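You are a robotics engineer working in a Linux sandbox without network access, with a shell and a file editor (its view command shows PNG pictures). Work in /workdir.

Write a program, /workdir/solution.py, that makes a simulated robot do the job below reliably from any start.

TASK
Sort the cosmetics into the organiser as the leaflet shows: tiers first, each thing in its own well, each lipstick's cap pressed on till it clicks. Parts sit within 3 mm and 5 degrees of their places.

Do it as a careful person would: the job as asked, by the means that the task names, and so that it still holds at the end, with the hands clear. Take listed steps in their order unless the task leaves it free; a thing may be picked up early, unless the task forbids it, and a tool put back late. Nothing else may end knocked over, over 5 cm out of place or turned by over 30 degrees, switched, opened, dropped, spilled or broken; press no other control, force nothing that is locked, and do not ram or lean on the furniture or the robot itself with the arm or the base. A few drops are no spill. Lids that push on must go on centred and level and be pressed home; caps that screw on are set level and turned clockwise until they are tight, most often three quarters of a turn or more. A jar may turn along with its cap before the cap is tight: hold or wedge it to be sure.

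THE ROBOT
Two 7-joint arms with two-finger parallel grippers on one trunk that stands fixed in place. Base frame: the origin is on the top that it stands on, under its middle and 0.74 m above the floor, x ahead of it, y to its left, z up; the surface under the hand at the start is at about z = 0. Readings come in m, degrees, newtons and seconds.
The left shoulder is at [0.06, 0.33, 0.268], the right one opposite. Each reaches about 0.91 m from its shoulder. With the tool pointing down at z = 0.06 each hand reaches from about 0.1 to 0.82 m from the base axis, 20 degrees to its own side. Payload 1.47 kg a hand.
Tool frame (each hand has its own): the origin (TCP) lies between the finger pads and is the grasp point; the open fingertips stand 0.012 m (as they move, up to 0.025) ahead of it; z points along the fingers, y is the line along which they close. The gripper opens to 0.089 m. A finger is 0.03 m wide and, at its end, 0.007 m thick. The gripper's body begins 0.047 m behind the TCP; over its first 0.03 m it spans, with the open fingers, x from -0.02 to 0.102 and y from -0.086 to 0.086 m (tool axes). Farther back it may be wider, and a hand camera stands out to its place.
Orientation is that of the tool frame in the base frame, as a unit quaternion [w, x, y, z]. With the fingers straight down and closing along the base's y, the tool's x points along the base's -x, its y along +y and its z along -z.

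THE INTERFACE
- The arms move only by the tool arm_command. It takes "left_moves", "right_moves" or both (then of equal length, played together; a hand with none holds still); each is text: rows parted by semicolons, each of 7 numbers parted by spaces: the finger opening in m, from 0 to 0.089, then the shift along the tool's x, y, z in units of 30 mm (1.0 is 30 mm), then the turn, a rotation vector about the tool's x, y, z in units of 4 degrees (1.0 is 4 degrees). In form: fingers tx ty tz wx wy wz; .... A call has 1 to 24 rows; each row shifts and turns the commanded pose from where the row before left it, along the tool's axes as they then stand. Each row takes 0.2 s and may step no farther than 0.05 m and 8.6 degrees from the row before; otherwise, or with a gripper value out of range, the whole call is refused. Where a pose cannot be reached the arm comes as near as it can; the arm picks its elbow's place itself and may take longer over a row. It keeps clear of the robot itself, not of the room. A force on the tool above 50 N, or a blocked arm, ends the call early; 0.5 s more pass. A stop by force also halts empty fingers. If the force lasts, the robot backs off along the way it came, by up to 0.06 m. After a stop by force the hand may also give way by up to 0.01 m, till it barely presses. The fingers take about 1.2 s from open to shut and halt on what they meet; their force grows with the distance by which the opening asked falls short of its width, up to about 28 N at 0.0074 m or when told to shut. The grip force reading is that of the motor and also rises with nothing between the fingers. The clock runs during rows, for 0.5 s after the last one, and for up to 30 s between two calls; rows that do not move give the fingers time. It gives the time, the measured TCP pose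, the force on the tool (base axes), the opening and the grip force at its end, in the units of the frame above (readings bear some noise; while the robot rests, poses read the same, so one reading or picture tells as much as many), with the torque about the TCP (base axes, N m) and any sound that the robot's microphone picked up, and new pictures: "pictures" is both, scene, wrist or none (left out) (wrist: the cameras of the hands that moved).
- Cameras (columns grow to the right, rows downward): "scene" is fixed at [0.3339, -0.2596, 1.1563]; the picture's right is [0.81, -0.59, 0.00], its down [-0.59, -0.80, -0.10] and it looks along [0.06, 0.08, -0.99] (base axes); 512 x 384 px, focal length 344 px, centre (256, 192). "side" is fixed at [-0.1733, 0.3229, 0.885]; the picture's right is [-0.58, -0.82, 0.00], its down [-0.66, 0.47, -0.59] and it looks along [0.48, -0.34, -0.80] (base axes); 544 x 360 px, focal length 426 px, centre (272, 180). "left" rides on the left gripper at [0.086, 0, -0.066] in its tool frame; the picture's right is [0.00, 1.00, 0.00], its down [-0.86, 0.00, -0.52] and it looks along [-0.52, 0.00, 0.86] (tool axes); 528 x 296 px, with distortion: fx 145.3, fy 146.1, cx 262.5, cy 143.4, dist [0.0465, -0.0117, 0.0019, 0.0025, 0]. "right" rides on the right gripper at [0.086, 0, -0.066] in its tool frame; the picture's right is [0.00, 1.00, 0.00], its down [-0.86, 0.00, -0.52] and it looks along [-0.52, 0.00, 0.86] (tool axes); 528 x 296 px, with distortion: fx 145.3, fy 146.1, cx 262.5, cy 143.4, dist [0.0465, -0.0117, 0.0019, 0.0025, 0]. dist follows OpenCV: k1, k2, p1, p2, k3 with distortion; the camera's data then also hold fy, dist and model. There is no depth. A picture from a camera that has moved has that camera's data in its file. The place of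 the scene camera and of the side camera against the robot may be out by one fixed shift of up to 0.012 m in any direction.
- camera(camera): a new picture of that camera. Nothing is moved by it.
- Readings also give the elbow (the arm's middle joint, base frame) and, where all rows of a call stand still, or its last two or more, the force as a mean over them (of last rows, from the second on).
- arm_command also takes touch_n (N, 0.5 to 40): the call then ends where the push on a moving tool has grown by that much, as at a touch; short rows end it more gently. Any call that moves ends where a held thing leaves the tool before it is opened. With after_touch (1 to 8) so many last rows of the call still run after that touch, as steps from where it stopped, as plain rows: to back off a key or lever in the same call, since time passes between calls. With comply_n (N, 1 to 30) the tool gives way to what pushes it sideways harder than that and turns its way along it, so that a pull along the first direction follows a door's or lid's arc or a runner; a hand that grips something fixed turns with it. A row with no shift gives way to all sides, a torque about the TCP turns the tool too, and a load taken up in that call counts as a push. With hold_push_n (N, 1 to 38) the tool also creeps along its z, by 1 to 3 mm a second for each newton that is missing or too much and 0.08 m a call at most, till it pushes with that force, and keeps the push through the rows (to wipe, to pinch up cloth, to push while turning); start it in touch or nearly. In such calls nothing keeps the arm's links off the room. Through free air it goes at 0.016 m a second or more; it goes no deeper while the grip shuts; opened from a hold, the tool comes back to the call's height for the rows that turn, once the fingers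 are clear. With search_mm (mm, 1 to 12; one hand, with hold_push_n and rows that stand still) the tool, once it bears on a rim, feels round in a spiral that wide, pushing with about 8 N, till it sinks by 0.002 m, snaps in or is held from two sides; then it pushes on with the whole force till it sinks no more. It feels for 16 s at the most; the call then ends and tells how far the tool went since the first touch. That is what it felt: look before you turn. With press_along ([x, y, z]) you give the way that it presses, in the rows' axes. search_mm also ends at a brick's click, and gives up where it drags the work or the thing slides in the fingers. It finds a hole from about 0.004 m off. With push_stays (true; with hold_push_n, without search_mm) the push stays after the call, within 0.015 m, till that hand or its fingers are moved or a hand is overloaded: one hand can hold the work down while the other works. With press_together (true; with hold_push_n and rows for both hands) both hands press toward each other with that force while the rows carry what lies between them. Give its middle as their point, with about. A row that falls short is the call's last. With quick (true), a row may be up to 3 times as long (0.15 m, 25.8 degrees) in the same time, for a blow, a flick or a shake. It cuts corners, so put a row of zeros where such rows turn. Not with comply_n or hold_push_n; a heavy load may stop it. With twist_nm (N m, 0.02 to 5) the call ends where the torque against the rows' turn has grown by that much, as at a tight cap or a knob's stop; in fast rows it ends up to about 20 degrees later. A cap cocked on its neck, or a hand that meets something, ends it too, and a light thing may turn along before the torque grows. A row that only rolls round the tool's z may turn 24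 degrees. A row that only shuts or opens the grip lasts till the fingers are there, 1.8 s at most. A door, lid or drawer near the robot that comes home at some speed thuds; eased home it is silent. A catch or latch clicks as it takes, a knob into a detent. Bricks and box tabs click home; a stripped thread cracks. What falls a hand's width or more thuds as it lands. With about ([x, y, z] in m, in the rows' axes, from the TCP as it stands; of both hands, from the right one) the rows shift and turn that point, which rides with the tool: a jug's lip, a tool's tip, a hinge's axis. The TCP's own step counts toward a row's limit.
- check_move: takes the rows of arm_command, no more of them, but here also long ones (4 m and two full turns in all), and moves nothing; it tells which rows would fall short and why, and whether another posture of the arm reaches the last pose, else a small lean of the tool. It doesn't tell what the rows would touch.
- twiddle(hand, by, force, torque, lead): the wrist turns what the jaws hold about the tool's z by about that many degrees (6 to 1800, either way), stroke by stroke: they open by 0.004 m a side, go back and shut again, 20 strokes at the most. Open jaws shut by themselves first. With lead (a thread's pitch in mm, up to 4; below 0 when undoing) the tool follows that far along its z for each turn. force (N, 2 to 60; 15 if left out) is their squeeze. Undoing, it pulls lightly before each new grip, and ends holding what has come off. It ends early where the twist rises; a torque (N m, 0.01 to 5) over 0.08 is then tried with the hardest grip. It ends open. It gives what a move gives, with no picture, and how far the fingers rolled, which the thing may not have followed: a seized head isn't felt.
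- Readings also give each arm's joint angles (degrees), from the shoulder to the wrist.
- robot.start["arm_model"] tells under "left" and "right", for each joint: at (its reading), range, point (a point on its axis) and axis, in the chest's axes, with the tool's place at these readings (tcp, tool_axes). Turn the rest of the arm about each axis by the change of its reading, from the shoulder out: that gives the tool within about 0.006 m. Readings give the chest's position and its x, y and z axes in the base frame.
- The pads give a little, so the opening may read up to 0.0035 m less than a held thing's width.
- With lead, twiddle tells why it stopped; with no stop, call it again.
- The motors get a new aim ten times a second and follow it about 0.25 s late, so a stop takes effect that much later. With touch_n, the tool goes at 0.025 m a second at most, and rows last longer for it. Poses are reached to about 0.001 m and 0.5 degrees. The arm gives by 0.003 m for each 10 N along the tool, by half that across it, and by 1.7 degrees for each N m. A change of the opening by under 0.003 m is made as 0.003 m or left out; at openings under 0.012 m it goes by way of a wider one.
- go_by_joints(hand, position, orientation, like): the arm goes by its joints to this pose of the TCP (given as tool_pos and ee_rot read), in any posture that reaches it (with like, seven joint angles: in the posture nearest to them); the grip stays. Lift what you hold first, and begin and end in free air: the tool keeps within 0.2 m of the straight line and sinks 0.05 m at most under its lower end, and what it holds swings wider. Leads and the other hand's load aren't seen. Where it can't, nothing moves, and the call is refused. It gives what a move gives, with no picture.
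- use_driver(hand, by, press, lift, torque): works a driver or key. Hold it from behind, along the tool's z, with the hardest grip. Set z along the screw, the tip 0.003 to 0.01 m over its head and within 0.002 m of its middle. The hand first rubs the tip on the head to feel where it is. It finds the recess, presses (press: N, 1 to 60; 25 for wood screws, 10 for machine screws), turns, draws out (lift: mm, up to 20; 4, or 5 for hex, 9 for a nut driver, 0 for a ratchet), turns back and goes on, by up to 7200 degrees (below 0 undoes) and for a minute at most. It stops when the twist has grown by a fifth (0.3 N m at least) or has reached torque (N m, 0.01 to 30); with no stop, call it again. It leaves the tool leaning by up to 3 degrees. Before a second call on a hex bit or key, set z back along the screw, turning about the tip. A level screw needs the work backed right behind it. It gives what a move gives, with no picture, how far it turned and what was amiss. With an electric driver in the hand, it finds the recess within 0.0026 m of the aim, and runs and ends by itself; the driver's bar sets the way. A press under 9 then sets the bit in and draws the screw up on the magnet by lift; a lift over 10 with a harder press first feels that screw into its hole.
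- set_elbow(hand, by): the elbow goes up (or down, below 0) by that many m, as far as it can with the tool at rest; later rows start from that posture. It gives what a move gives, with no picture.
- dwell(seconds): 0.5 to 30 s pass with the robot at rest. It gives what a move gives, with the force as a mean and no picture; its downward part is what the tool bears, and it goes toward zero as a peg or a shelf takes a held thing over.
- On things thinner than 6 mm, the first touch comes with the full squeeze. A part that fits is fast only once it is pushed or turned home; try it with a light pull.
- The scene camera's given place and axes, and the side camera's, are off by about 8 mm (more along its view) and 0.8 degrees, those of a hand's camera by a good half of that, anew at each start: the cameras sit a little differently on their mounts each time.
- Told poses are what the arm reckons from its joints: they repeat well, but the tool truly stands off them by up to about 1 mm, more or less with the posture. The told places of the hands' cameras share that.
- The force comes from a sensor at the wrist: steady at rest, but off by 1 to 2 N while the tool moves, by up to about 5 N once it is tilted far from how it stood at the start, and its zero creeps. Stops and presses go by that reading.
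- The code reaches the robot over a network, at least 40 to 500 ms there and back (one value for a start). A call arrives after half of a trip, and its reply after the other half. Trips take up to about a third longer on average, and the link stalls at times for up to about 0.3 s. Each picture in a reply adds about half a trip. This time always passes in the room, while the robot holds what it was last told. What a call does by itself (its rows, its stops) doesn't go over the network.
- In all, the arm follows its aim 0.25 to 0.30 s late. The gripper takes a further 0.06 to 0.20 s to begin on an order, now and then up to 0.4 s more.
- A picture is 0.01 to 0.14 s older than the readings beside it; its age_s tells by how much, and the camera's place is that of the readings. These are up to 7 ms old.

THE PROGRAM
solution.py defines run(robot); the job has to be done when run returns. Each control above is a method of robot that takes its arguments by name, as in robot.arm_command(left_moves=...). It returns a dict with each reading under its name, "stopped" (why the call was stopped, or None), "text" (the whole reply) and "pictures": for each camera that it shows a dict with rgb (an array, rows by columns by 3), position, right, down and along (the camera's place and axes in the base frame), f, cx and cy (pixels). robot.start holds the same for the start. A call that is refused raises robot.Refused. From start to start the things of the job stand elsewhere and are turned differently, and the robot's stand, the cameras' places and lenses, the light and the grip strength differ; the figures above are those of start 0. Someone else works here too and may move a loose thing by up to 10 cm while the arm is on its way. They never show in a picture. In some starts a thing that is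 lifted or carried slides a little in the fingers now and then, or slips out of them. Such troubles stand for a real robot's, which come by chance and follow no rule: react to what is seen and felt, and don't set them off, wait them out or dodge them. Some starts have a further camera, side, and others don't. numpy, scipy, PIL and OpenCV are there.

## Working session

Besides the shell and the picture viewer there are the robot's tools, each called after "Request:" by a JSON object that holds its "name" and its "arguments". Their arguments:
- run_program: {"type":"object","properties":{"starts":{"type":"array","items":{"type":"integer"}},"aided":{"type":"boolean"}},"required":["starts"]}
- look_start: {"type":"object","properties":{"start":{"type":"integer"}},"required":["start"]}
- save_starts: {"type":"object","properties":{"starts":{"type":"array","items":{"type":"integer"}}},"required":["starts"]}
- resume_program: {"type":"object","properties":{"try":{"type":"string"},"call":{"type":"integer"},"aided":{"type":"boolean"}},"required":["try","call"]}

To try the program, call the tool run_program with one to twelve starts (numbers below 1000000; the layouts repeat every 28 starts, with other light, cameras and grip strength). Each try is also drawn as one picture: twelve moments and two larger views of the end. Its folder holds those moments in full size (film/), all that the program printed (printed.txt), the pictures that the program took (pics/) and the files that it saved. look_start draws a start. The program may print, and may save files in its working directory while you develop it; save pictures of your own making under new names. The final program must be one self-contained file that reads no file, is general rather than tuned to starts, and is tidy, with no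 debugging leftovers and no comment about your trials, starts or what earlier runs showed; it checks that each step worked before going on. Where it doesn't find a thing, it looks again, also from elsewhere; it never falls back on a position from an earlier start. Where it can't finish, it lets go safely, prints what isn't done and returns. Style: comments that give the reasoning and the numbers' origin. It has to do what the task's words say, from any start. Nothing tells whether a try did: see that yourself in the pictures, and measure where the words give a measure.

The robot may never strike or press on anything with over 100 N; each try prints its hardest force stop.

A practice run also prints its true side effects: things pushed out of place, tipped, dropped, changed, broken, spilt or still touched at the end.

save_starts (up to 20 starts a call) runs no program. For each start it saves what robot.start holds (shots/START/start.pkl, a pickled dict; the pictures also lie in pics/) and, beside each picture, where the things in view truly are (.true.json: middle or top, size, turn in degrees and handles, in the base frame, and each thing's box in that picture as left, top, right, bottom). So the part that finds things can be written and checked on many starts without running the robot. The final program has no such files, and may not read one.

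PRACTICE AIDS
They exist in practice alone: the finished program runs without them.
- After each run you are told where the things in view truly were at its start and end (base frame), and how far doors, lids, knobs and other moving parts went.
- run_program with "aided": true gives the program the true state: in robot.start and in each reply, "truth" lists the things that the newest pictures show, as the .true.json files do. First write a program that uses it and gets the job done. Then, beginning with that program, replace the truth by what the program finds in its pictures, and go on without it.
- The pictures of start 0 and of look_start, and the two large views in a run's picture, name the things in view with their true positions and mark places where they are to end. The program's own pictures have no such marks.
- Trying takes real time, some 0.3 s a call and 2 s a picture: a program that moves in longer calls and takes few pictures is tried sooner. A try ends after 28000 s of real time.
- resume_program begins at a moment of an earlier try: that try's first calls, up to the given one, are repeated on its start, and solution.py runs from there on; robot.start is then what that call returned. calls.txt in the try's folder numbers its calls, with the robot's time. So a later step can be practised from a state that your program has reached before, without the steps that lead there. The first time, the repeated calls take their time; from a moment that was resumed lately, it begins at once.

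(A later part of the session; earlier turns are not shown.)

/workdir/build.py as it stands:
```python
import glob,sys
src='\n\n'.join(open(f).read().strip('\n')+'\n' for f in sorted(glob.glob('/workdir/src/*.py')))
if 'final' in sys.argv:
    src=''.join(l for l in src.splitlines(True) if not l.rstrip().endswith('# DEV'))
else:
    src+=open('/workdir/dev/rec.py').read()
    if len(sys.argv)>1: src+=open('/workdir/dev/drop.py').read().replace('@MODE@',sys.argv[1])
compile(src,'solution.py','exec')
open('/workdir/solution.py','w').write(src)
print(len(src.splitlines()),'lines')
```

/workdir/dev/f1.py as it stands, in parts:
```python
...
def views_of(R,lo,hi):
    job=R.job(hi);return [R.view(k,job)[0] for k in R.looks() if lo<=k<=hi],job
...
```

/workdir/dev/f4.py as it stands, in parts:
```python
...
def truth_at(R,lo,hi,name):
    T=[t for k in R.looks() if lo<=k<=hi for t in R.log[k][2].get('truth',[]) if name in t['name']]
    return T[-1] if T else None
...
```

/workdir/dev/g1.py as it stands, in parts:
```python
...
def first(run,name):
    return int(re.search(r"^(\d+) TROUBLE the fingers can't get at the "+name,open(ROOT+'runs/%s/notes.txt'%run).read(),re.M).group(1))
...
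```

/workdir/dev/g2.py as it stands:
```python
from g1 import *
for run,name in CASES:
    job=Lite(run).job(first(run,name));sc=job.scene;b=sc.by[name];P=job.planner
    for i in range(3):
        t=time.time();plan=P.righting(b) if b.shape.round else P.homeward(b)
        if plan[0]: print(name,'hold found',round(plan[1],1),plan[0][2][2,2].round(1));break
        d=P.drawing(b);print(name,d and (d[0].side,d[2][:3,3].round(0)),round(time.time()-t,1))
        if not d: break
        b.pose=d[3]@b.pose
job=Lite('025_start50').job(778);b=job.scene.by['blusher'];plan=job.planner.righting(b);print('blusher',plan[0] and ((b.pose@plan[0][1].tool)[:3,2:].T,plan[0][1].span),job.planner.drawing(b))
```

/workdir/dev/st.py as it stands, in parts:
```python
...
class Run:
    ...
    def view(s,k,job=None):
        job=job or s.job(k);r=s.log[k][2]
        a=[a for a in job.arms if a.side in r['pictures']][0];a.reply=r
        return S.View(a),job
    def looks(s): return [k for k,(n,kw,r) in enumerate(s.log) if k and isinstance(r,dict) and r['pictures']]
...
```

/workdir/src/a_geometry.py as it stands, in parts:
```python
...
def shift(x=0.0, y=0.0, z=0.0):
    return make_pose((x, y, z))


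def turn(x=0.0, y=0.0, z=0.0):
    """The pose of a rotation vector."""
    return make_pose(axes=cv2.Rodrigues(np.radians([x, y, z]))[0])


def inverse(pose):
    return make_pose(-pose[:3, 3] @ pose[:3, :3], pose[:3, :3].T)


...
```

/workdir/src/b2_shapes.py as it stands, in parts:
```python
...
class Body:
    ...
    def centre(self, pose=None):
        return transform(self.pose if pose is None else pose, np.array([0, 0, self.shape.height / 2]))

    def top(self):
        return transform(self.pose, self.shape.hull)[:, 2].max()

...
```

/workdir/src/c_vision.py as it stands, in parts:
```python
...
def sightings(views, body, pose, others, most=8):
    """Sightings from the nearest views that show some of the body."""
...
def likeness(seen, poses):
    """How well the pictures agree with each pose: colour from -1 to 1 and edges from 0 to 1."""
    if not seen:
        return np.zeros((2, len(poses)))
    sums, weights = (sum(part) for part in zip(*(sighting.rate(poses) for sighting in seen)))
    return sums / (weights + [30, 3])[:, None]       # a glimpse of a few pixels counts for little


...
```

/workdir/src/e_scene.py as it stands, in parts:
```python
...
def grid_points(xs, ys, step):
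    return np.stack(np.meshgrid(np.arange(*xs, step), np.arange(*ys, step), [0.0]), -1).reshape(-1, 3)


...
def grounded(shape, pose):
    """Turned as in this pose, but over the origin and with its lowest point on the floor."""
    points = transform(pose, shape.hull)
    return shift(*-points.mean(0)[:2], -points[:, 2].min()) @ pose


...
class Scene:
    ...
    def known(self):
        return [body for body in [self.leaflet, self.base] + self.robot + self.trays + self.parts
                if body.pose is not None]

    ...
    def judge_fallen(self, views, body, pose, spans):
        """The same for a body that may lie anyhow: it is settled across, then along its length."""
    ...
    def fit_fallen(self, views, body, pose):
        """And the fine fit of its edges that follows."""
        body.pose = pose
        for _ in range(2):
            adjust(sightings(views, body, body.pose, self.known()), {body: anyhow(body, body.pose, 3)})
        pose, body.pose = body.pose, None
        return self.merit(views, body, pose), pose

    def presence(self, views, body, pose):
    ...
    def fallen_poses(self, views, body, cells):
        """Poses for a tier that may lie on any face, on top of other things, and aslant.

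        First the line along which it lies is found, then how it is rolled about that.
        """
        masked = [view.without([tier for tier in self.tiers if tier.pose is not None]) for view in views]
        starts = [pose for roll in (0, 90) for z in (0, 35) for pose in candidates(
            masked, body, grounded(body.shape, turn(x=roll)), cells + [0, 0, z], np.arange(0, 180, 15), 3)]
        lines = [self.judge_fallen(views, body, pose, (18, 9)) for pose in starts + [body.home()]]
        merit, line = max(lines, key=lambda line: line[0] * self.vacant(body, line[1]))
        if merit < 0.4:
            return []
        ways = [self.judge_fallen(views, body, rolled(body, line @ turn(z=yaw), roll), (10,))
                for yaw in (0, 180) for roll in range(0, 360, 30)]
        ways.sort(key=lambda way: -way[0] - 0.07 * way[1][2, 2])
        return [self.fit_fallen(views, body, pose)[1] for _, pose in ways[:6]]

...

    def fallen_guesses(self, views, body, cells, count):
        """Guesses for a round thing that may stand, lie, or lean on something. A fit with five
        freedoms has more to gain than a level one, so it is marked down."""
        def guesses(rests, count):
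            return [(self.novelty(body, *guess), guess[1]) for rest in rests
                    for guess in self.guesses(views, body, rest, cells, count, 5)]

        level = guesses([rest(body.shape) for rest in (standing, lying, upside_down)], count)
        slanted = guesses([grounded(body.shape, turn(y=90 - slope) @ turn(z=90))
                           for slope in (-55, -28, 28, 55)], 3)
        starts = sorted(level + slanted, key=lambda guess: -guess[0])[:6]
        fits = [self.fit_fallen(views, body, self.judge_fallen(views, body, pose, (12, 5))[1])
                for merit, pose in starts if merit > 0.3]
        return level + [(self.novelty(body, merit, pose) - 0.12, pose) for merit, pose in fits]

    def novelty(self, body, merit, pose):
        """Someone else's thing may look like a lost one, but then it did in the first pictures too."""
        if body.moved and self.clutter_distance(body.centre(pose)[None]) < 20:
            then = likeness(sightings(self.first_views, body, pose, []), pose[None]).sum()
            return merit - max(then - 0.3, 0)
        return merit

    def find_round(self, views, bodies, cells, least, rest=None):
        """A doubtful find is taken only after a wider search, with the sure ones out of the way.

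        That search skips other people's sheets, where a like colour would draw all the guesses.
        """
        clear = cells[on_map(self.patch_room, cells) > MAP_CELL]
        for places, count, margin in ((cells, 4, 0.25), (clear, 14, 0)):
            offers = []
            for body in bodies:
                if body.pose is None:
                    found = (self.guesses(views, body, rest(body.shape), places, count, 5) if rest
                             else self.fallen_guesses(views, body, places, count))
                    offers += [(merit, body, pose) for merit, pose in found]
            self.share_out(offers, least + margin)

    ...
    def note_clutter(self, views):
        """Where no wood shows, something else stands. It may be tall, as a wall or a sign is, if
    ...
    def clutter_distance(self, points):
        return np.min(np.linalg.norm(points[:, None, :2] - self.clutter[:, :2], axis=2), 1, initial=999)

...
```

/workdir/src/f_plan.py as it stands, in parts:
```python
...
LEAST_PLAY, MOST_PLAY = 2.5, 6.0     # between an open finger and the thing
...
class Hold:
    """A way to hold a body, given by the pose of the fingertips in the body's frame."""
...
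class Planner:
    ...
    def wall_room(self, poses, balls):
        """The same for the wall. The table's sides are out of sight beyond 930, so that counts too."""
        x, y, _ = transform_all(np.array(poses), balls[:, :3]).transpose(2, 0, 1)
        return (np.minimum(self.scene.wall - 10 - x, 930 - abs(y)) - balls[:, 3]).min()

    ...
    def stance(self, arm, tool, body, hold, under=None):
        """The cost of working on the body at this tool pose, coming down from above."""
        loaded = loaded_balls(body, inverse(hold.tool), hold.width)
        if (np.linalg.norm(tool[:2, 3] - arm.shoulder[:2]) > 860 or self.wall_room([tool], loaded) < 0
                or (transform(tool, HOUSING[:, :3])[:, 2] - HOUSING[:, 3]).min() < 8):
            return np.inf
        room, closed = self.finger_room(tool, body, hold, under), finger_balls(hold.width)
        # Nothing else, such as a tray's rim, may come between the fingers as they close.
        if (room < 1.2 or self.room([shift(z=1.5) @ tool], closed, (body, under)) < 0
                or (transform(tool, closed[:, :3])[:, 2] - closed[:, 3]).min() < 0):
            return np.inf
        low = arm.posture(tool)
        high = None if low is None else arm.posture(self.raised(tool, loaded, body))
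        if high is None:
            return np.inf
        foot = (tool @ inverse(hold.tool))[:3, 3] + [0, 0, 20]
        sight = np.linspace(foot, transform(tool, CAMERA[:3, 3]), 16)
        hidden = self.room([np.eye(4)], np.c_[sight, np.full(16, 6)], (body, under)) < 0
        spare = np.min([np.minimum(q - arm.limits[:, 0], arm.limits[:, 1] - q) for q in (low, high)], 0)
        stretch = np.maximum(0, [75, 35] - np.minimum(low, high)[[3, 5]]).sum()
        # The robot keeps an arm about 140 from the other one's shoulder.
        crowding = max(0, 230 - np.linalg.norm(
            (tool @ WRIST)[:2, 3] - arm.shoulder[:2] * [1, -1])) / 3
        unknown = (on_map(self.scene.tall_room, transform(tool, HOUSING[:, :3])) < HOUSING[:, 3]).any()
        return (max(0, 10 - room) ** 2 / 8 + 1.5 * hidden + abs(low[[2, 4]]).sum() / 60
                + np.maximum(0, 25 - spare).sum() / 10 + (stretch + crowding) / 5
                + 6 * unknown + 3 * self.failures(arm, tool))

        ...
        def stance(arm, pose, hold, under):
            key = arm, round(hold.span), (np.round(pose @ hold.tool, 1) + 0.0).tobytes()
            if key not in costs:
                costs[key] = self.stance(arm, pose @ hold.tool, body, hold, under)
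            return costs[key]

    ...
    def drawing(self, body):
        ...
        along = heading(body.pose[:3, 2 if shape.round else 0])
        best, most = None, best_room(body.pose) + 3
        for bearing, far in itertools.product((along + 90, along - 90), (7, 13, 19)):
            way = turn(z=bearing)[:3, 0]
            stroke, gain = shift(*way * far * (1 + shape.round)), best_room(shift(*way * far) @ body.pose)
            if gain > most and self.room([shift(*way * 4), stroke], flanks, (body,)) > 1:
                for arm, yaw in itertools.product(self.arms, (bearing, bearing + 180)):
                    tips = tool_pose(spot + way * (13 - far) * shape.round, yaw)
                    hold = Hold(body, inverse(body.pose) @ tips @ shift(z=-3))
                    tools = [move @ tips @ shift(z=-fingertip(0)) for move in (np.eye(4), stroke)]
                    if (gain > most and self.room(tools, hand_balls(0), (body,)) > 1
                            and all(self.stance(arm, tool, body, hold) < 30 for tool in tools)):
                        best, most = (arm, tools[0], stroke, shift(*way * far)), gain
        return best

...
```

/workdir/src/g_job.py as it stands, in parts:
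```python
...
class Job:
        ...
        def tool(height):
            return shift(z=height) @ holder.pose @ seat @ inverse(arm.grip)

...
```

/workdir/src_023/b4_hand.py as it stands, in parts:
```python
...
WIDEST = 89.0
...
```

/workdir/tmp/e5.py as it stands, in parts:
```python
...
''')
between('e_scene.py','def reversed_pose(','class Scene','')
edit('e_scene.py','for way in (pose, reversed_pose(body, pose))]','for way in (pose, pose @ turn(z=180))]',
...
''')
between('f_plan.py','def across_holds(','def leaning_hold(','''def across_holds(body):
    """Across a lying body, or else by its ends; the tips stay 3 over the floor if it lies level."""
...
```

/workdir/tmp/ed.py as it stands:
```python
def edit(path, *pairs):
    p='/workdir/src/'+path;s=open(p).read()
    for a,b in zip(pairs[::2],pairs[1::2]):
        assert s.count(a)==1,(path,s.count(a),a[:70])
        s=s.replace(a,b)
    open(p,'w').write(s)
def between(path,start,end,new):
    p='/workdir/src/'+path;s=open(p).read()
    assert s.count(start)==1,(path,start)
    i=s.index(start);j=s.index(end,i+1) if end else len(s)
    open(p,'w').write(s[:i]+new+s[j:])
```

```bash
cd /workdir; cp -r src src_025; cat src/a_geometry.py src/b4_hand.py src/b3_things.py; cat dev/g1.py
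```

```text
"""Sorts the cosmetics into the organiser: tiers, then the rows from the back, then the caps.

Every thing has a small model (outline and colours). The hand cameras' pictures are searched for
it by colour, and its edges then give its place to a few tenths of a millimetre. The same models
tell which way of holding a thing leaves the fingers room. Each part goes through one loop: look,
grip, look, carry, look, feel it home, let go, look.

Lengths are in mm and angles in degrees, except where the robot is spoken to. A pose is a 4 x 4
matrix in the base frame.
"""
import copy
import itertools

import cv2
import numpy as np
from scipy.spatial.transform import Rotation


# ---------------------------------------------------------------------------------------------
# Poses
# ---------------------------------------------------------------------------------------------

def make_pose(position=(0, 0, 0), axes=None):
    pose = np.eye(4)
    pose[:3, 3] = position
    if axes is not None:
        pose[:3, :3] = axes
    return pose


def shift(x=0.0, y=0.0, z=0.0):
    return make_pose((x, y, z))


def turn(x=0.0, y=0.0, z=0.0):
    """The pose of a rotation vector."""
    return make_pose(axes=cv2.Rodrigues(np.radians([x, y, z]))[0])


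def inverse(pose):
    return make_pose(-pose[:3, 3] @ pose[:3, :3], pose[:3, :3].T)


def transform(pose, points):
    return points @ pose[:3, :3].T + pose[:3, 3]


def rotation_vector(pose):
    return np.degrees(Rotation.from_matrix(pose[:3, :3]).as_rotvec())


def heading(vector):
    return np.degrees(np.arctan2(vector[1], vector[0]))


def wrap(angle):
    return (angle + 180) % 360 - 180


def unit(vectors):
    return vectors / (np.linalg.norm(vectors, axis=-1, keepdims=True) + 1e-12)


def gap(a, b):
    """How far two poses lie apart: (distance, angle)."""
    between = inverse(a) @ b
    return np.linalg.norm(between[:3, 3]), np.linalg.norm(rotation_vector(between))


def tool_pose(position, yaw, lean=0.0):
    """Fingers down. At yaw 0 the camera is on the robot's side; a lean above 0 lowers it."""
    return shift(*position) @ turn(z=yaw) @ turn(y=180 - lean)


def tool_yaw(pose):
    return heading(pose[:3, 1]) - 90


class Trouble(Exception):
    """A step didn't work; whoever catches this looks again and tries anew."""


class Blocked(Trouble):
    """A body can't be got at as things stand; that may change as others are put away."""


class Lost(Trouble):
    """A body isn't where it was thought to be."""

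    def __init__(self, message, body):
        super().__init__(message)
        self.body = body


# ---------------------------------------------------------------------------------------------
# The hand, as balls (x, y, z, radius) in the tool frame
# ---------------------------------------------------------------------------------------------

WIDEST = 89.0
CAMERA = make_pose((86.45, 0, -66)) @ turn(y=-31.14) @ turn(z=90)


def fingertip(opening):
    """How far the tips stand ahead of the TCP: each finger swings on links 55 long."""
    return np.sqrt(55 ** 2 - (opening / 2 - 9) ** 2) - 29.9


def balls(start, end, radius, half_width):
    """A slab of balls between two (y, z) points, and its mirror image."""
    count = int(np.linalg.norm(np.subtract(end, start)) / (1.3 * radius)) + 2
    across = np.linspace(radius - half_width, half_width - radius, int(1.4 * half_width / radius) + 1)
    return [(x, side * y, z, radius) for y, z in np.linspace(start, end, count)
            for x in across for side in (-1, 1)]


def finger_balls(opening):
    y, z = opening / 2, fingertip(opening)
    pivot, root = np.array([35, -91]), np.array([y + 26, z - 61])
    out, ahead = unit(root - pivot)
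    knee = pivot + 45 * np.array([out, ahead]) + 18 * np.array([ahead, -out])
    return np.array(balls((y + 3.5, z - 3.5), (y + 3.5, z - 38), 3.6, 15.5)      # the pad's plate
                    + balls((y + 5, z - 15), (y + 8, z - 35), 4, 15.5)           # its back
                    + balls((y + 9, z - 36), root, 8, 15)                        # the finger's root
                    + balls(root, knee, 8, 10) + balls(knee, pivot, 8, 10)       # outer link
                    + balls((y + 11, z - 46), (20, -76), 7, 19))                 # inner link


HOUSING = np.array(balls((0, -67), (30, -67), 20, 20) + balls((0, -105), (15, -105), 38, 38)
                   + [(0, 0, z, 50) for z in (-150, -200, -250)]                 # the wrist
                   + [(x, 0, 0.6 * x - 130, 9) for x in (44, 54, 64, 74)]        # the camera's strut
                   + [(90, 0, -73, 21)])                                         # the camera
# ---------------------------------------------------------------------------------------------
# The things of the job. Sizes were measured in close pictures from the hand cameras, and the
# wells' depths by touch. Which thing goes where is read off the leaflet.
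# ---------------------------------------------------------------------------------------------

def bottle(*rows, crimp=0):
    """A round thing from (radius, height, colour) rows, closed at the foot and on top."""
    return Shape([(0, 0, rows[0][2]), *rows, (0, rows[-1][1])], crimp=crimp)


def lipstick(paint):
    bullet = paint + " bullet"
    return bottle((10.5, 0, paint), (10.5, 34, paint), (7.8, 34, "any"), (7.8, 52, "any"),
                  (5.9, 52, bullet), (5.8, 62, bullet), (1.8, 70, bullet))


def cap(paint):
    """Its foot is its mouth."""
    return Shape([(0, 0, "any"), (10.5, 0, paint), (10.5, 40.5, paint), (9, 42, paint), (0, 42)])


COSMETICS = {
    "tube": bottle((13, 0, "red"), (13, 22, "yellow"), (0.8, 98, "yellow"), crimp=16),
    "aloe": bottle((17.5, 0, "aloe"), (17.5, 83, "green"), (13.5, 87, "green"), (13.5, 112, "green")),
    "mascara": bottle((9.5, 0, "navy"), (9.5, 61, "any"), (9.5, 96, "silver")),
    "blusher": bottle((11.7, 0, "rose"), (11.7, 50, "any"), (11.4, 64, "rust"), (10.2, 65, "rust"),
                      (15.6, 88.5, "rust"), (12.7, 97.3, "rust"), (7.6, 102, "rust")),
    "kabuki": bottle((15, 0, "black"), (15, 34, "any"), (15, 48, "peach"), (13.6, 48.8, "peach"),
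                     (19.5, 71.5, "peach"), (15.8, 79, "peach"), (10, 83, "peach")),
    "cologne": bottle((12.5, 0, "teal"), (12.5, 45.6, "teal"), (8.7, 50.4, "any"), (8.7, 72, "silver")),
    "primer": bottle((14, 0, "orange"), (14, 56, "orange"), (10.5, 60.3, "blue"), (10.5, 84, "blue")),
    "foundation": bottle((16, 0, "beige"), (16, 52, "beige"), (11.6, 57, "black"), (11.6, 86, "black")),
    "milk": bottle((18, 0, "white"), (18, 58.3, "white"), (13, 63.6, "white"), (13, 84, "white")),
    "red lipstick": lipstick("red"),
    "pink lipstick": lipstick("pink"),
    "purple lipstick": lipstick("purple"),
    "glitter": bottle((15.5, 0, "rose"), (15.5, 22.4, "gold"), (15.5, 37, "gold")),
    "wax": bottle((18.5, 0, "grey"), (18.5, 25.5, "black"), (18.5, 40, "black")),
}

# How far over its foot the fingertips take each thing, best first: high enough to stay out of
# the well, and where the pads meet a straight part. Brushes are taken by their handles.
TIP_HEIGHTS = {
    "tube": (50, 58), "aloe": (91, 60), "mascara": (68, 45), "blusher": (35, 60), "kabuki": (22, 50),
    "cologne": (53, 28), "primer": (63, 36), "foundation": (62, 32), "milk": (42, 66),
    "lipstick": (20,), "glitter": (20,), "wax": (22,), "cap": (20,),
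}

# Each tier: its height, its wells' depth, its slot's y in the base, and its wells from left to
# right. In a tier's frame, and the base's, x runs to the right and the labels face -y.
TIERS = {
    "low tier": (25, 16, -50.6, ["red lipstick", "pink lipstick", "purple lipstick", "glitter", "wax"]),
    "middle tier": (40, 20, 0.0, ["cologne", "primer", "foundation", "milk"]),
    "high tier": (55, 21, 50.6, ["tube", "aloe", "mascara", "blusher", "kabuki"]),
}
WELL_PLAY = 0.7        # a well's radius over that of its thing's foot
BASE_FLOOR = 10.0
CAP_SEAT = 34.0        # a cap's mouth over its lipstick's foot, once it has clicked
SLEEVE_TOP = 52.0      # where a cap that is a little out catches on its way down


def wells(names):
    return zip(np.linspace(-97.5, 97.5, len(names)), names)


def tier(height, names):
    corners = [line_mark((x, y, 0), (x, y, height), 8) for x in (-125, 125) for y in (-23, 23)]
    rims = [circle_mark(x, height, COSMETICS[name].rows[1, 0] + WELL_PLAY) for x, name in wells(names)]
    return Shape([(-23, 0, "ochre"), (0, 0, "ochre"), (0, height, "ochre"), (-23, height)],
                 half=(125, 23), marks=corners + rims)


BASE = Shape([(0, 0, "stone"), (0, 22, "stone"), (-9, 22, "stone"), (-9, BASE_FLOOR, "stone"),
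              (-83.2, BASE_FLOOR)], half=(134.8, 83.2), border=30,
             marks=[line_mark((-115, y, 22), (115, y, 22), 10) for y in (-26.8, -23.8, 23.8, 26.8)])
BLUE_TRAY = Shape([(-5, 0, "sky"), (0, 26, "sky"), (-5, 26, "sky"), (-10, 3, "sky"), (-80, 3)],
                  half=(144, 80), corner=32, border=30)
DARK_TRAY = Shape([(-3, 0, "maroon"), (0, 14, "maroon"), (-4, 14, "maroon"), (-7, 4, "maroon"), (-74, 4)],
                  half=(138.5, 74), corner=23, border=30)
# The leaflet is the face of a slab that takes in its stand. It leans back by 30.
LEAFLET = Shape([(0, 0, "any"), (0, 100, "paper"), (-150, 100)], half=(210, 150))
LEAFLET_REST = shift(z=130) @ turn(x=60) @ shift(z=-100)
# The robot's own camera mast and the feet of its arms.
MAST, ARM_FOOT = bottle((45, 0, "any"), (45, 600, "any")), bottle((65, 0, "any"), (65, 330, "any"))


from st import *
import re,time
def first(run,name):
    return int(re.search(r"^(\d+) TROUBLE the fingers can't get at the "+name,open(ROOT+'runs/%s/notes.txt'%run).read(),re.M).group(1))
CASES=[('025_start50','red cap'),('025_start50','purple lipstick'),('025_start50','tube'),('025_start47','tube'),('025_start48','low tier')]
class Lite(Run):
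    def __init__(s,run):
        s.log=pickle.load(open(ROOT+'runs/%s/log.pkl'%run,'rb'));s.states=pickle.load(open(ROOT+'runs/%s/states.pkl'%run,'rb'));s.name=run
    def job(s,k):
        rb=Rb();rb.start=s.log[0][2];job=S.Job(rb);sc=job.scene;st=s.states[k]
        sc.by={b.name:b for b in [sc.leaflet,sc.base]+sc.trays+sc.parts}
        for n,b in sc.by.items(): b.pose=st['pose'].get(n);b.done=n in st['done']
        sc.wall=700
        return job
if __name__=='__main__':
  for run,name in CASES:
    job=Lite(run).job(first(run,name));sc=job.scene;b=sc.by[name];P=job.planner
    holds=S.across_holds(b) if b.shape.round else S.upright_holds(b)
    print(name,b.centre().round(0),b.pose[:3,2].round(2))
    rows=[]
    for h in holds:
        t=b.pose@h.tool;balls=S.hand_balls(h.span+5)
        per={o.name:P.room([S.shift(z=z)@t for z in (4,25,50,80,120)],balls,[x for x in sc.known() if x is not o]) for o in sc.known() if o is not b}
        w=min(per,key=per.get);rows.append((per[w],w,[round(P.stance(a,t,b,h),1) for a in job.arms],round(t[2,2],2)))
    for r in sorted(rows,key=lambda r:-r[0])[:3]: print('   %.1f'%r[0],*r[1:])
```

```bash
cd /workdir/tmp; cat > e6.py <<'E'
from ed import *
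edit('b4_hand.py',"np.sqrt(55 ** 2 - (opening / 2 - 9) ** 2)","np.sqrt(55 ** 2 - (min(opening, WIDEST) / 2 - 9) ** 2)")
edit('f_plan.py',"""        if (np.linalg.norm(tool[:2, 3] - arm.shoulder[:2]) > 860 or self.wall_room([tool], loaded) < 0
""","""        if (np.linalg.norm(tool[:2, 3] - arm.shoulder[:2]) > 860 or self.wall_room([tool], loaded) < 0
                or hold.span + 2 * LEAST_PLAY > WIDEST
""",
"""                    hold = Hold(body, inverse(body.pose) @ tips @ shift(z=-3))
""","""                    empty = Hold(body, inverse(body.pose) @ shift(z=body.top() + 3 - spot[2]) @ tips)
""","all(self.stance(arm, tool, body, hold) < 30 for tool in tools)","all(self.stance(arm, tool, body, empty) < 30 for tool in tools)")
E
python3 e6.py; cd ..; python3 build.py; cd dev; export OMP_NUM_THREADS=1; time python3 g2.py 2>&1 | tail -20; cat f4.py | head -40; cat st.py
```

```text
2363 lines
red cap ('right', array([  8., -11.,   0.])) 2.9
red cap hold found 9.0 0.0
purple lipstick ('left', array([-14.,   0.,   0.])) 2.7
purple lipstick hold found 11.5 0.0
tube None 2.4
tube ('right', array([-26.,  -0.,  -0.])) 1.9
tube hold found 7.6 1.0
low tier ('right', array([ -0., -13.,  -0.])) 0.4
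low tier hold found 2.7 1.0
blusher None (<S.Arm object at 0x7f7dc2748f50>, array([[  0.06,   1.  ,  -0.  , 484.33],
       [  1.  ,  -0.06,  -0.  , -53.93],
       [ -0.  ,   0.  ,  -1.  ,  49.62],
       [  0.  ,   0.  ,   0.  ,   1.  ]]), array([[  1.  ,   0.  ,   0.  ,  -2.42],
       [  0.  ,   1.  ,   0.  , -37.92],
       [  0.  ,   0.  ,   1.  ,   0.  ],
       [  0.  ,   0.  ,   0.  ,   1.  ]]), array([[  1.  ,   0.  ,   0.  ,  -1.21],
       [  0.  ,   1.  ,   0.  , -18.96],
       [  0.  ,   0.  ,   1.  ,   0.  ],
       [  0.  ,   0.  ,   0.  ,   1.  ]]))
from f1 import *
def truth_at(R,lo,hi,name):
    T=[t for k in R.looks() if lo<=k<=hi for t in R.log[k][2].get('truth',[]) if name in t['name']]
    return T[-1] if T else None
if __name__=='__main__':
  ims=[];R=Run('024_start44')
  for lo,hi,name in((130,155,'low tier'),(363,382,'middle tier'),(401,419,'middle tier')):
    views,job=views_of(R,lo,hi);sc=job.scene;b=sc.by[name];b.pose=None
    T=truth_at(R,lo,hi,name);print(len(views),T['centre'],{k:v for k,v in T.items() if k not in('centre','name','box')})
    mid=np.array(T['centre'][:2])*1000
    cells=S.grid_points(*sc.REACHED,14.0);cells=cells[np.linalg.norm(cells[:,:2]-mid,axis=1)<180]
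    sc.tiers=[t for t in sc.tiers if t.pose is not None or t is b]
    st=sc.standing_tiers(views,cells,10);of=sc.fallen_tier(views,b,cells)
    for m,_,p in sorted(st,key=lambda o:-o[0])[:4]: print(' st %.2f'%m,desc(b,p))
    for m,_,p in of: print('   %.2f'%m,desc(b,p))
    b.pose=max(st+of,key=lambda o:o[0])[2] if st+of else S.shift(*mid)
    ims+=[crop(v,b,sc.known(),260,dots=k==0) for k,v in enumerate((views*2)[:5])]
  montage(ims,'../tmp/a.png',5)
from logs import *
S=full()
class Rb: pass
class Run:
    def __init__(s,run):
        s.log=load_log(run);s.states=pickle.load(open(ROOT+'runs/%s/states.pkl'%run,'rb'));s.name=run
    def job(s,k):
        rb=Rb();rb.start=s.log[0][2];job=S.Job(rb);sc=job.scene
        st=s.states[min([j for j in s.states if j>=k] or [max(s.states)])]
        sc.by={b.name:b for b in [sc.leaflet,sc.base]+sc.trays+sc.parts}
        for n,b in sc.by.items(): b.pose=st['pose'].get(n);b.done=n in st['done']
        for a in job.arms:
            a.mount,a.tint,h,a.grip=st['arms'][a.side];a.doubt=3;a.held=sc.by.get(h);a.reply=s.log[k][2]
        return job
    def view(s,k,job=None):
        job=job or s.job(k);r=s.log[k][2]
        a=[a for a in job.arms if a.side in r['pictures']][0];a.reply=r
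        return S.View(a),job
    def looks(s): return [k for k,(n,kw,r) in enumerate(s.log) if k and isinstance(r,dict) and r['pictures']]
def bright(v,gain=None):
    im=(v.rgb+8.)*v.arm.tint
    return np.clip(im*(gain or 1.25)-8,0,255).astype(np.uint8)[:,:,::-1]
def crop(v,b,others=(),size=150,dots=True,r=None,gain=None):
    c=v.project(b.centre()[None]);u=c[0][0];r=r or max(12,1.35*b.shape.reach*v.lens[0,0]/c[1][0]);sc=size/2/r
    M=np.array([[sc,0,size/2-u[0]*sc],[0,sc,size/2-u[1]*sc]])
    im=cv2.warpAffine(bright(v,gain),M,(size,size),flags=cv2.INTER_CUBIC)
    if dots:
        s=S.Sighting(v,b,b.pose,others)
        for q in v.project(S.transform(b.pose,s.points))[0]@M[:,:2].T+M[:,2]: cv2.circle(im,(int(q[0]*16),int(q[1]*16)),14,(0,255,0),-1,cv2.LINE_AA,4)
    return im
def whole(v,bodies,others,sc=2,gain=None):
    im=cv2.resize(bright(v,gain),None,fx=sc,fy=sc,interpolation=cv2.INTER_CUBIC)
    for b in bodies:
        if b.pose is None: continue
        s=S.Sighting(v,b,b.pose,others)
        for u in (v.project(S.transform(b.pose,s.points))[0]+.5)*sc-.5:
            cv2.circle(im,(int(u[0]*16),int(u[1]*16)),12,(0,255,0),-1,cv2.LINE_AA,4)
    return im
def label(im,t):
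    im=np.ascontiguousarray(im);cv2.putText(im,str(t),(2,12),0,.42,(255,255,0),1,cv2.LINE_AA);return im
real	0m20.325s
user	0m19.836s
sys	0m0.233s
```

```bash
cd /workdir; cat src/b1_paints.py; cd dev; cat > g4.py <<'E'
from f4 import *
RR={}
for run,lo,hi,name,tn,mid in [('025_start47',926,945,'mascara','mascara',(453,266)),('025_start47',1072,1091,'tube','tube',(387,41)),('025_start47',1408,1430,'cologne','cologne',(268,245)),('025_start47',1560,1620,'cologne','cologne',(250,480)),('025_start50',680,700,'tube','tube',(560,117)),('025_start50',759,778,'blusher','blusher',(553,-184))]:
    R=RR.get(run) or RR.setdefault(run,Run(run));views,job=views_of(R,lo,hi);sc=job.scene;b=sc.by[name];b.pose=None;b.moved=True;views=views[:6]
    j0=R.job(90);sc.first_views=[R.view(k,job)[0] for k in R.looks()[:20]];j0.scene.note_clutter(sc.first_views);sc.clutter,sc.patch_room=j0.scene.clutter,j0.scene.patch_room
    cells=S.grid_points(*sc.REACHED,5.0);cells=cells[np.linalg.norm(cells[:,:2]-mid,axis=1)<180]
    t=time.time();g=sorted(sc.fallen_guesses(views,b,cells,4),key=lambda g:-g[0]);T=truth_at(R,lo,hi,tn)
    print(name,len(views),T and (T['centre'],T['tilt']))
    shown=[]
    for m,p in g:
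        if all(np.linalg.norm(b.centre(p)-q)>25 for q in shown) and len(shown)<4:
            shown.append(b.centre(p));seen=S.sightings(views,b,p,sc.known())
            print('   %.2f'%m,b.centre(p).round(0),'%.0f'%np.degrees(np.arccos(p[2,2])),S.likeness(seen,p[None])[:,0].round(2),len(seen),flush=True)
E
export OMP_NUM_THREADS=1; time python3 g4.py
```

```text
# ---------------------------------------------------------------------------------------------
# Colours. They are medians over many pictures, each balanced on the table's wood. The fourth
# figure is the scatter against that of the wood: small, glossy things mirror what is round them.
# ---------------------------------------------------------------------------------------------

PAINTS = {
    "wood": (150, 113, 86, 1), "ochre": (150, 112, 69, 1.2), "stone": (180, 168, 170, 1),
    "sky": (100, 135, 172, 1.5), "maroon": (62, 42, 50, 1.5), "paper": (188, 181, 190, 1),
    "red": (160, 45, 52, 2.2), "pink": (205, 130, 165, 1.8), "purple": (92, 52, 122, 2.2),
    "red bullet": (100, 35, 42, 2.2), "pink bullet": (135, 70, 94, 2),
    "purple bullet": (74, 38, 62, 2.2), "gold": (115, 102, 66, 2),
    "yellow": (145, 111, 48, 2), "aloe": (62, 90, 62, 2.2), "green": (46, 120, 48, 2.2),
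    "navy": (33, 33, 76, 2.2), "silver": (103, 105, 115, 1.3), "rose": (99, 65, 87, 1.6),
    "rust": (130, 61, 53, 1.6), "black": (39, 39, 44, 1.5), "peach": (150, 112, 91, 1.2),
    "teal": (50, 98, 110, 2), "orange": (130, 65, 45, 2.2), "blue": (49, 85, 164, 2),
    "beige": (100, 74, 61, 1.3), "white": (150, 141, 152, 1), "grey": (80, 88, 102, 1.3),
}
GLOSSY = ("red", "pink", "purple", "rose", "teal", "orange", "grey", "black")
BACKGROUNDS = ("wood", "ochre", "stone", "sky", "maroon")
# Colours are compared by brightness, warmth and greenness, taken from logarithms so that shade
# changes the first alone. Their tables are so fine that the wood spans a few cells each way.
COLOUR_AXES = np.array([[1 / 3, 1 / 3, 1 / 3], [0.5, 0, -0.5], [-0.5, 1, -0.5]])
COLOUR_START, COLOUR_STEP = np.array([2.6, -1, -0.9]), np.array([0.2, 0.03, 0.02])
COLOUR_CELLS = 17, 66, 90
BLACK_LEVEL = 8.0


def colour_codes(logs):
    cells = np.clip((logs @ COLOUR_AXES.T - COLOUR_START) / COLOUR_STEP + 0.5,
                    0, np.subtract(COLOUR_CELLS, 1)).astype(int)
    return np.ravel_multi_index(np.moveaxis(cells, -1, 0), COLOUR_CELLS)


def colour_odds(red, green, blue, scatter):
    """The log likelihood of every colour code for a paint, in light or shade, pale or deep."""
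    middle = COLOUR_AXES @ np.log(np.add([red, green, blue], BLACK_LEVEL))
    away = np.indices(COLOUR_CELLS).reshape(3, -1).T * COLOUR_STEP + COLOUR_START - middle
    paler = 0.11 * scatter * middle * [0, 1, 1]
    spread = np.diag([0.36, 0.042 * scatter, 0.021 * scatter]) ** 2 + np.outer(paler, paler)
    squares = (away @ np.linalg.inv(spread) * away).sum(1)
    return -5.5 * np.log1p(squares / 8) - 0.5 * np.log(np.linalg.det(spread))


def colour_evidence():
    """From -1 to 1: how much more a colour looks like a paint than like anything behind it."""
    odds = {name: colour_odds(*paint) for name, paint in PAINTS.items()}
    for name in GLOSSY:       # seen steeply from above, their sides half mirror the blue tray
        for part in (0.25, 0.5):
            blend = (1 - part) * np.array(PAINTS[name][:3]) + part * np.array(PAINTS["sky"][:3])
            odds[name] = np.maximum(odds[name], colour_odds(*blend * (1 - 0.9 * part), 1.8))
    table = {"any": 0 * odds["wood"]}
    for name in PAINTS:
        rivals = [odds[other] for other in BACKGROUNDS
                  if other != name and not (other == "stone" and name in ("paper", "white"))]
        table[name] = np.tanh((odds[name] - np.maximum(np.max(rivals, 0), 0.5)) / 3)
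    table.update({"not " + name: -table[name] for name in BACKGROUNDS + ("paper",)})
    return {name: k for k, name in enumerate(table)}, np.array(list(table.values()), np.float32)


PAINT_INDEX, EVIDENCE = colour_evidence()

mascara 5 ([0.39, 0.291, 0.021], 105)
   0.88 [390. 291.  19.] 107 [0.22 0.78] 5
   0.54 [423. 281.  29.] 76 [0.13 0.52] 5
   0.03 [458. 451.  48.] 0 [-0.18  0.21] 4
   -0.07 [413. 451.  48.] 180 [-0.36  0.29] 5
tube 5 ([0.336, 0.01, 0.061], 94)
   1.19 [336.  10.  61.] 94 [0.4  0.79] 5
   0.49 [334. -17.  61.] 94 [0.1  0.39] 5
   0.15 [454. 143.  53.] 180 [-0.3   0.45] 5
   -0.16 [308.  -7.  99.] 0 [-0.58  0.42] 5
cologne 4 ([0.288, 0.235, 0.03], 64)
   0.63 [288. 235.  29.] 62 [0.09 0.66] 3
   0.53 [269. 245.  16.] 90 [0.14 0.39] 3
   0.40 [302. 254.  16.] 90 [0.03 0.37] 3
   0.39 [262. 275.  16.] 90 [-0.01  0.4 ] 2
cologne 6 ([0.288, 0.235, 0.03], 64)
   0.58 [247. 487.  15.] 136 [0.54 0.49] 4
   0.40 [267. 492.  36.] 180 [0.09 0.31] 4
tube 5 ([0.483, 0.024, 0.019], 87)
   1.13 [484.  22.  15.] 94 [0.37 0.76] 5
   -0.02 [453.  48.  49.] 0 [-0.38  0.37] 5
   -0.03 [496.  15.  53.] 0 [-0.42  0.39] 5
   -0.28 [517. 165.  53.] 180 [-0.51  0.23] 5
blusher 5 ([0.469, -0.059, 0.014], 87)
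   1.30 [468. -60.  14.] 87 [0.55 0.74] 5
   0.41 [456. -32.  18.] 87 [0.01 0.4 ] 5
   0.17 [503. -28.  18.] 87 [-0.08  0.25] 5
   0.05 [492. -60.  51.] 0 [-0.27  0.31] 5
real	0m56.431s
user	0m54.586s
sys	0m1.897s
```

```bash
cd /workdir/tmp; cat > e7.py <<'E'
from ed import *
between('e_scene.py',"    def fallen_guesses(","    def find_round(",'''    def fallen_guesses(self, views, body, cells, count):
        """Guesses for a round thing that may stand, lie, or lean on something. A fit with five
        freedoms has more to gain than a level one, so it is marked down."""
        def guesses(rests, count):
            return [(self.worth(views, body, pose), pose) for rest in rests
                    for _, pose in self.guesses(views, body, rest, cells, count, 5)]

        level = guesses([rest(body.shape) for rest in (standing, lying, upside_down)], count)
        slanted = guesses([grounded(body.shape, turn(y=90 - slope) @ turn(z=90))
                           for slope in (-55, -28, 28, 55)], 3)
        starts = sorted(level + slanted, key=lambda guess: -guess[0])[:6]
        fits = [self.fit_fallen(views, body, self.judge_fallen(views, body, pose, (12, 5))[1])
                for merit, pose in starts if merit > 0.3]
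        return level + [(self.worth(views, body, pose) - 0.12, pose) for pose in fits]

    def worth(self, views, body, pose):
        """The merit of a find. A label may spoil its colours, but a sharp outline all round isn't
        met by chance. Someone else's thing may look like it, but then it did from the first."""
        colour, edge = likeness(sightings(views, body, pose, self.known()), pose[None])[:, 0]
        merit = colour + edge + 0.3 * (colour > 0 and edge > 0.6)
        if body.moved and self.clutter_distance(body.centre(pose)[None]) < 20:
            then = likeness(sightings(self.first_views, body, pose, []), pose[None]).sum()
            return merit - 1.3 * max(then - 0.3, 0)
        return merit

''')
edit('e_scene.py',"""        pose, body.pose = body.pose, None
        return self.merit(views, body, pose), pose
""","""        pose, body.pose = body.pose, None
        return pose
""","self.fit_fallen(views, body, pose)[1] for","self.fit_fallen(views, body, pose) for",
'''"""And the fine fit of its edges that follows."""''','''"""The pose that the fine fit of its edges then gives."""''')
E
python3 e7.py; cd ..; python3 build.py; cd dev; export OMP_NUM_THREADS=1; time python3 g4.py; cat p5.py
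```

```text
2366 lines
mascara 5 ([0.39, 0.291, 0.021], 105)
   1.18 [390. 291.  19.] 107 [0.22 0.78] 5
   0.54 [423. 281.  29.] 76 [0.13 0.52] 5
   0.03 [458. 451.  48.] 0 [-0.18  0.21] 4
   -0.07 [413. 451.  48.] 180 [-0.36  0.29] 5
tube 5 ([0.336, 0.01, 0.061], 94)
   1.49 [336.  10.  61.] 94 [0.4  0.79] 5
   0.49 [334. -17.  61.] 94 [0.1  0.39] 5
   0.15 [454. 143.  53.] 180 [-0.3   0.45] 5
   -0.16 [308.  -7.  99.] 0 [-0.58  0.42] 5
cologne 4 ([0.288, 0.235, 0.03], 64)
   0.93 [288. 235.  29.] 62 [0.09 0.66] 3
   0.53 [269. 245.  16.] 90 [0.14 0.39] 3
   0.40 [302. 254.  16.] 90 [0.03 0.37] 3
   0.39 [262. 275.  16.] 90 [-0.01  0.4 ] 2
cologne 6 ([0.288, 0.235, 0.03], 64)
   0.51 [253. 494.  36.] 0 [0.15 0.36] 4
   0.49 [245. 485.  13.] 134 [0.57 0.49] 4
tube 5 ([0.483, 0.024, 0.019], 87)
   1.43 [484.  22.  15.] 94 [0.37 0.76] 5
   -0.02 [453.  48.  49.] 0 [-0.38  0.37] 5
   -0.03 [496.  15.  53.] 0 [-0.42  0.39] 5
   -0.28 [517. 165.  53.] 180 [-0.51  0.23] 5
blusher 5 ([0.469, -0.059, 0.014], 87)
   1.60 [468. -60.  14.] 87 [0.55 0.74] 5
   0.41 [456. -32.  18.] 87 [0.01 0.4 ] 5
   0.17 [503. -28.  18.] 87 [-0.08  0.25] 5
   0.05 [492. -60.  51.] 0 [-0.27  0.31] 5
# offline planning of the whole job with routes
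from p3 import *
def put(arm,P):
    q=arm.posture(P);x,y,z,w=S.Rotation.from_matrix(P[:3,:3]).as_quat()
    arm.reply=dict(arm.reply,**{arm.side+'_tool_pos':P[:3,3]/1000,arm.side+'_ee_rot':[w,x,y,z],arm.side+'_joint angles':q if q is not None else arm.joints()})
for run in sys.argv[1:]:
    job,sc,pl=setup(run);out=[];t=time.time();N=[];S.note=lambda *a:N.append(a)
    park=lambda a:S.tool_pose((200,780*a.outward,350),-100*a.outward)
    for a in job.arms: put(a,park(a))
    def go(arm,goal,balls,tag):
        if arm is not pl.working: go(pl.working,park(pl.working),S.hand_balls(50),'park');pl.working=arm
        try:
            path=pl.route(arm,goal,balls);n=N[-1]
            G=np.array([S.gap(a,b) for a,b in zip(path,path[1:])]).max(0)
            bad=sum(arm.posture(p) is None for p in path[::3])
            if n[5]<8 or bad or G[0]>35 or G[1]>8: out.append('<%s room%.0f %s bad%d %s>'%(tag,n[5],n[6],bad,G.round()))
            C.append(n[6])
            if n[5]<0 and os.environ.get('V'):
                R=[(round(pl.room([p],balls,(arm.held,))),round(pl.wall_room([p],balls)),round(pl.free_room([p],balls,arm.held))) for p in path];k=np.argmin([r[2] for r in R])
                print([r[2] for r in R],path[0][:3,3].round(),path[0][:3,2].round(2),tag,arm.side,k,len(R),R[k],path[k][:3,3].round(),S.tool_yaw(path[k]),[b.name for b in sc.known() if b is not arm.held and (b.distance(S.transform(path[k],balls[:,:3]))-balls[:,3]).min()<0])
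            if bad and os.environ.get('V'):
                for p in path[::3]:
                    q=arm.posture(p);print(tag,arm.side,p[:3,3].round(),round(S.tool_yaw(p)),round(np.degrees(np.arccos(-p[2,2].clip(-1,1)))),q if q is None else q.round())

        except S.Trouble as e: out.append('<%s NOWAY>'%tag)
        put(arm,goal)
    def do(b,plan):
        arm,hold,goal=plan
        go(arm,b.pose@hold.tool,S.hand_balls(hold.span+10),b.name[:4]+'1');arm.held=b
        go(arm,goal@hold.tool,S.loaded_balls(b,S.inverse(hold.tool),hold.width),b.name[:4]+'2');arm.held=None;b.pose=goal
    C=[]
    def home(b):
        for k in range(3):
            plan,c=pl.homeward(b);tag=''
            if plan is None: plan,c=pl.relay(b);tag='R'
            if plan is None: out.append(b.name[:4]+':NONE');b.pose=b.home();b.done=True;return
            do(b,plan)
            if tag or c>10: out.append('%s:%s%s%.0f'%(b.name[:4],tag,plan[0].side[0],c)+(str(b.pose[:2,3].round()) if tag else ''))
            if not tag: b.done=True;return
    for b in sc.tiers: home(b)
    for b in sc.caps:
        for k in range(3):
            if b.upright(): break
            plan,c=pl.righting(b)
            if plan is None: out.append('up:NONE');b.pose=S.shift(400,-500+60*k);break
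            do(b,plan)
            if c>12 or k>1: out.append('up%d:%s%.0f'%(k,plan[0].side[0],c))
    for b in (sc.cosmetics+sc.caps)*(not os.environ.get('V')): home(b)
    import collections
    print(run[9:],'t%.0f'%(time.time()-t),' '.join(out),dict(collections.Counter(C)),flush=True)
real	0m56.393s
user	0m55.075s
sys	0m1.462s
```

```bash
cd /workdir; ls runs | tail -40 | tr '\n' ' '; du -sh runs; df -h . | tail -1; cd dev; export OMP_NUM_THREADS=1; time python3 p5.py $(ls ../runs | grep '^023') 2>&1 | cut -c1-220
```

```text
013_start4 013_start5 013_start6 013_start8 014_start0 015_start0 016_start0 016_start1 017_start0 017_start1 017_start2 017_start5 018_start8 019_start8 020_start8 021_start30 021_start32 021_start34 021_start36 021_start39 021_start42 021_start49 021_start51 022_start0 023_start31 023_start35 023_start37 023_start38 023_start40 023_start41 023_start64 023_start67 024_start40 024_start43 024_start44 024_start45 025_start46 025_start47 025_start48 025_start50 2.4G	runs
/dev/vda        252G  4.0G   78G   5% /
Traceback (most recent call last):
  File "/workdir/dev/p5.py", line 7, in <module>
    job,sc,pl=setup(run);out=[];t=time.time();N=[];S.note=lambda *a:N.append(a)
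              ~~~~~^^^^^
  File "/workdir/dev/p3.py", line 8, in setup
    job=S.Job(rb);sc=job.scene;P=pickle.load(open('../tmp/sv_%s.pkl'%run,'rb'))['pose']
                                             ~~~~^^^^^^^^^^^^^^^^^^^^^^^^^^^^^
FileNotFoundError: [Errno 2] No such file or directory: '../tmp/sv_023_start31.pkl'
real	0m0.821s
user	0m0.690s
sys	0m0.108s
```

```bash
cd /workdir; ls tmp/sv_* | tr '\n' ' '; cat dev/p3.py | head -20; cd dev; export OMP_NUM_THREADS=1; L=$(ls ../tmp/sv_*.pkl | sed 's/.*sv_//;s/.pkl//'); echo $L | tr ' ' '\n' | timeout 560 xargs -P2 -n4 python3 p5.py 2>&1 | cut -c1-200
```

```text
tmp/sv_013_start11.pkl tmp/sv_013_start14.pkl tmp/sv_013_start2.pkl tmp/sv_013_start21.pkl tmp/sv_013_start23.pkl tmp/sv_013_start4.pkl tmp/sv_013_start5.pkl tmp/sv_013_start6.pkl tmp/sv_013_start8.pkl tmp/sv_016_start0.pkl tmp/sv_016_start1.pkl tmp/sv_021_start30.pkl tmp/sv_021_start32.pkl tmp/sv_021_start34.pkl tmp/sv_021_start36.pkl tmp/sv_021_start39.pkl tmp/sv_021_start42.pkl tmp/sv_021_start49.pkl tmp/sv_021_start51.pkl # offline planning of the whole job on saved surveys
from logs import *
import time
S=full()
class Rb: pass
def setup(run):
    rb=Rb();rb.start=pickle.load(open(ROOT+'runs/%s/log.pkl'%run,'rb'))[0][2]
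    job=S.Job(rb);sc=job.scene;P=pickle.load(open('../tmp/sv_%s.pkl'%run,'rb'))['pose']
    for b in [sc.leaflet,sc.base]+sc.trays+sc.parts: b.pose=P.get(b.name)
    sc.clutter,sc.patch_room,sc.tall_room,sc.wall=pickle.load(open('../tmp/cl_%s.pkl'%run,'rb'))
    return job,sc,job.planner
if __name__=='__main__':
  for run in sys.argv[1:]:
    job,sc,pl=setup(run);out=[];t=time.time()
    def home(b):
        for k in range(3):
            plan,c=pl.homeward(b);tag=''
            if plan is None: plan,c=pl.relay(b);tag='R'
            if plan is None: out.append(b.name[:4]+':NONE');b.pose=b.home();b.done=True;return
            pl.working=plan[0];b.pose=plan[2]
Traceback (most recent call last):
  File "/workdir/dev/p5.py", line 7, in <module>
    job,sc,pl=setup(run);out=[];t=time.time();N=[];S.note=lambda *a:N.append(a)
              ~~~~~^^^^^
  File "/workdir/dev/p3.py", line 10, in setup
    sc.clutter,sc.patch_room,sc.tall_room,sc.wall=pickle.load(open('../tmp/cl_%s.pkl'%run,'rb'))
    ^^^^^^^^^^^^^^^^^^^^^^^^^^^^^^^^^^^^^^^^^^^^^
ValueError: not enough values to unpack (expected 4, got 2)
Traceback (most recent call last):
  File "/workdir/dev/p5.py", line 7, in <module>
    job,sc,pl=setup(run);out=[];t=time.time();N=[];S.note=lambda *a:N.append(a)
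              ~~~~~^^^^^
  File "/workdir/dev/p3.py", line 10, in setup
    sc.clutter,sc.patch_room,sc.tall_room,sc.wall=pickle.load(open('../tmp/cl_%s.pkl'%run,'rb'))
    ^^^^^^^^^^^^^^^^^^^^^^^^^^^^^^^^^^^^^^^^^^^^^
ValueError: not enough values to unpack (expected 4, got 2)
Traceback (most recent call last):
  File "/workdir/dev/p5.py", line 7, in <module>
    job,sc,pl=setup(run);out=[];t=time.time();N=[];S.note=lambda *a:N.append(a)
              ~~~~~^^^^^
  File "/workdir/dev/p3.py", line 10, in setup
    sc.clutter,sc.patch_room,sc.tall_room,sc.wall=pickle.load(open('../tmp/cl_%s.pkl'%run,'rb'))
    ^^^^^^^^^^^^^^^^^^^^^^^^^^^^^^^^^^^^^^^^^^^^^
ValueError: not enough values to unpack (expected 4, got 2)
32 t56 wax:r10 {(0, 0): 53, (40, 0): 3}
42 t56 wax:l11 {(0, 0): 47, (40, 0): 5, (40, 70): 1, (80, 0): 3}
34 t51  {(0, 0): 54, (40, 0): 2}
49 t59 <red 2 room1 (0, 70) bad0 [21.  7.]> <park room1 (120, 0) bad0 [30.  5.]> <purp1 room3 (0, 70) bad0 [30.  7.]> <purp2 room3 (0, 70) bad0 [28.  7.]> wax:r12 {(0, 0): 51, (0, -70): 1, (0, 70): 4,
51 t55  {(0, 0): 52, (0, 70): 1, (40, 0): 1}
36 t64 low :Rr13[ 470. -660.] <red 2 room-1 (0, 0) bad0 [29.  7.]> <pink1 room1 (0, 70) bad0 [30.  7.]> glit:l14 pink:r10 {(0, 0): 45, (120, 0): 1, (40, 0): 1, (0, 70): 11}
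39 t55 glit:l12 {(0, 0): 51, (40, 70): 2, (0, 70): 3, (80, 0): 2, (40, 0): 2}
```

```bash
cd /workdir; python3 build.py; cp -r src src_026
```

```text
2366 lines
```

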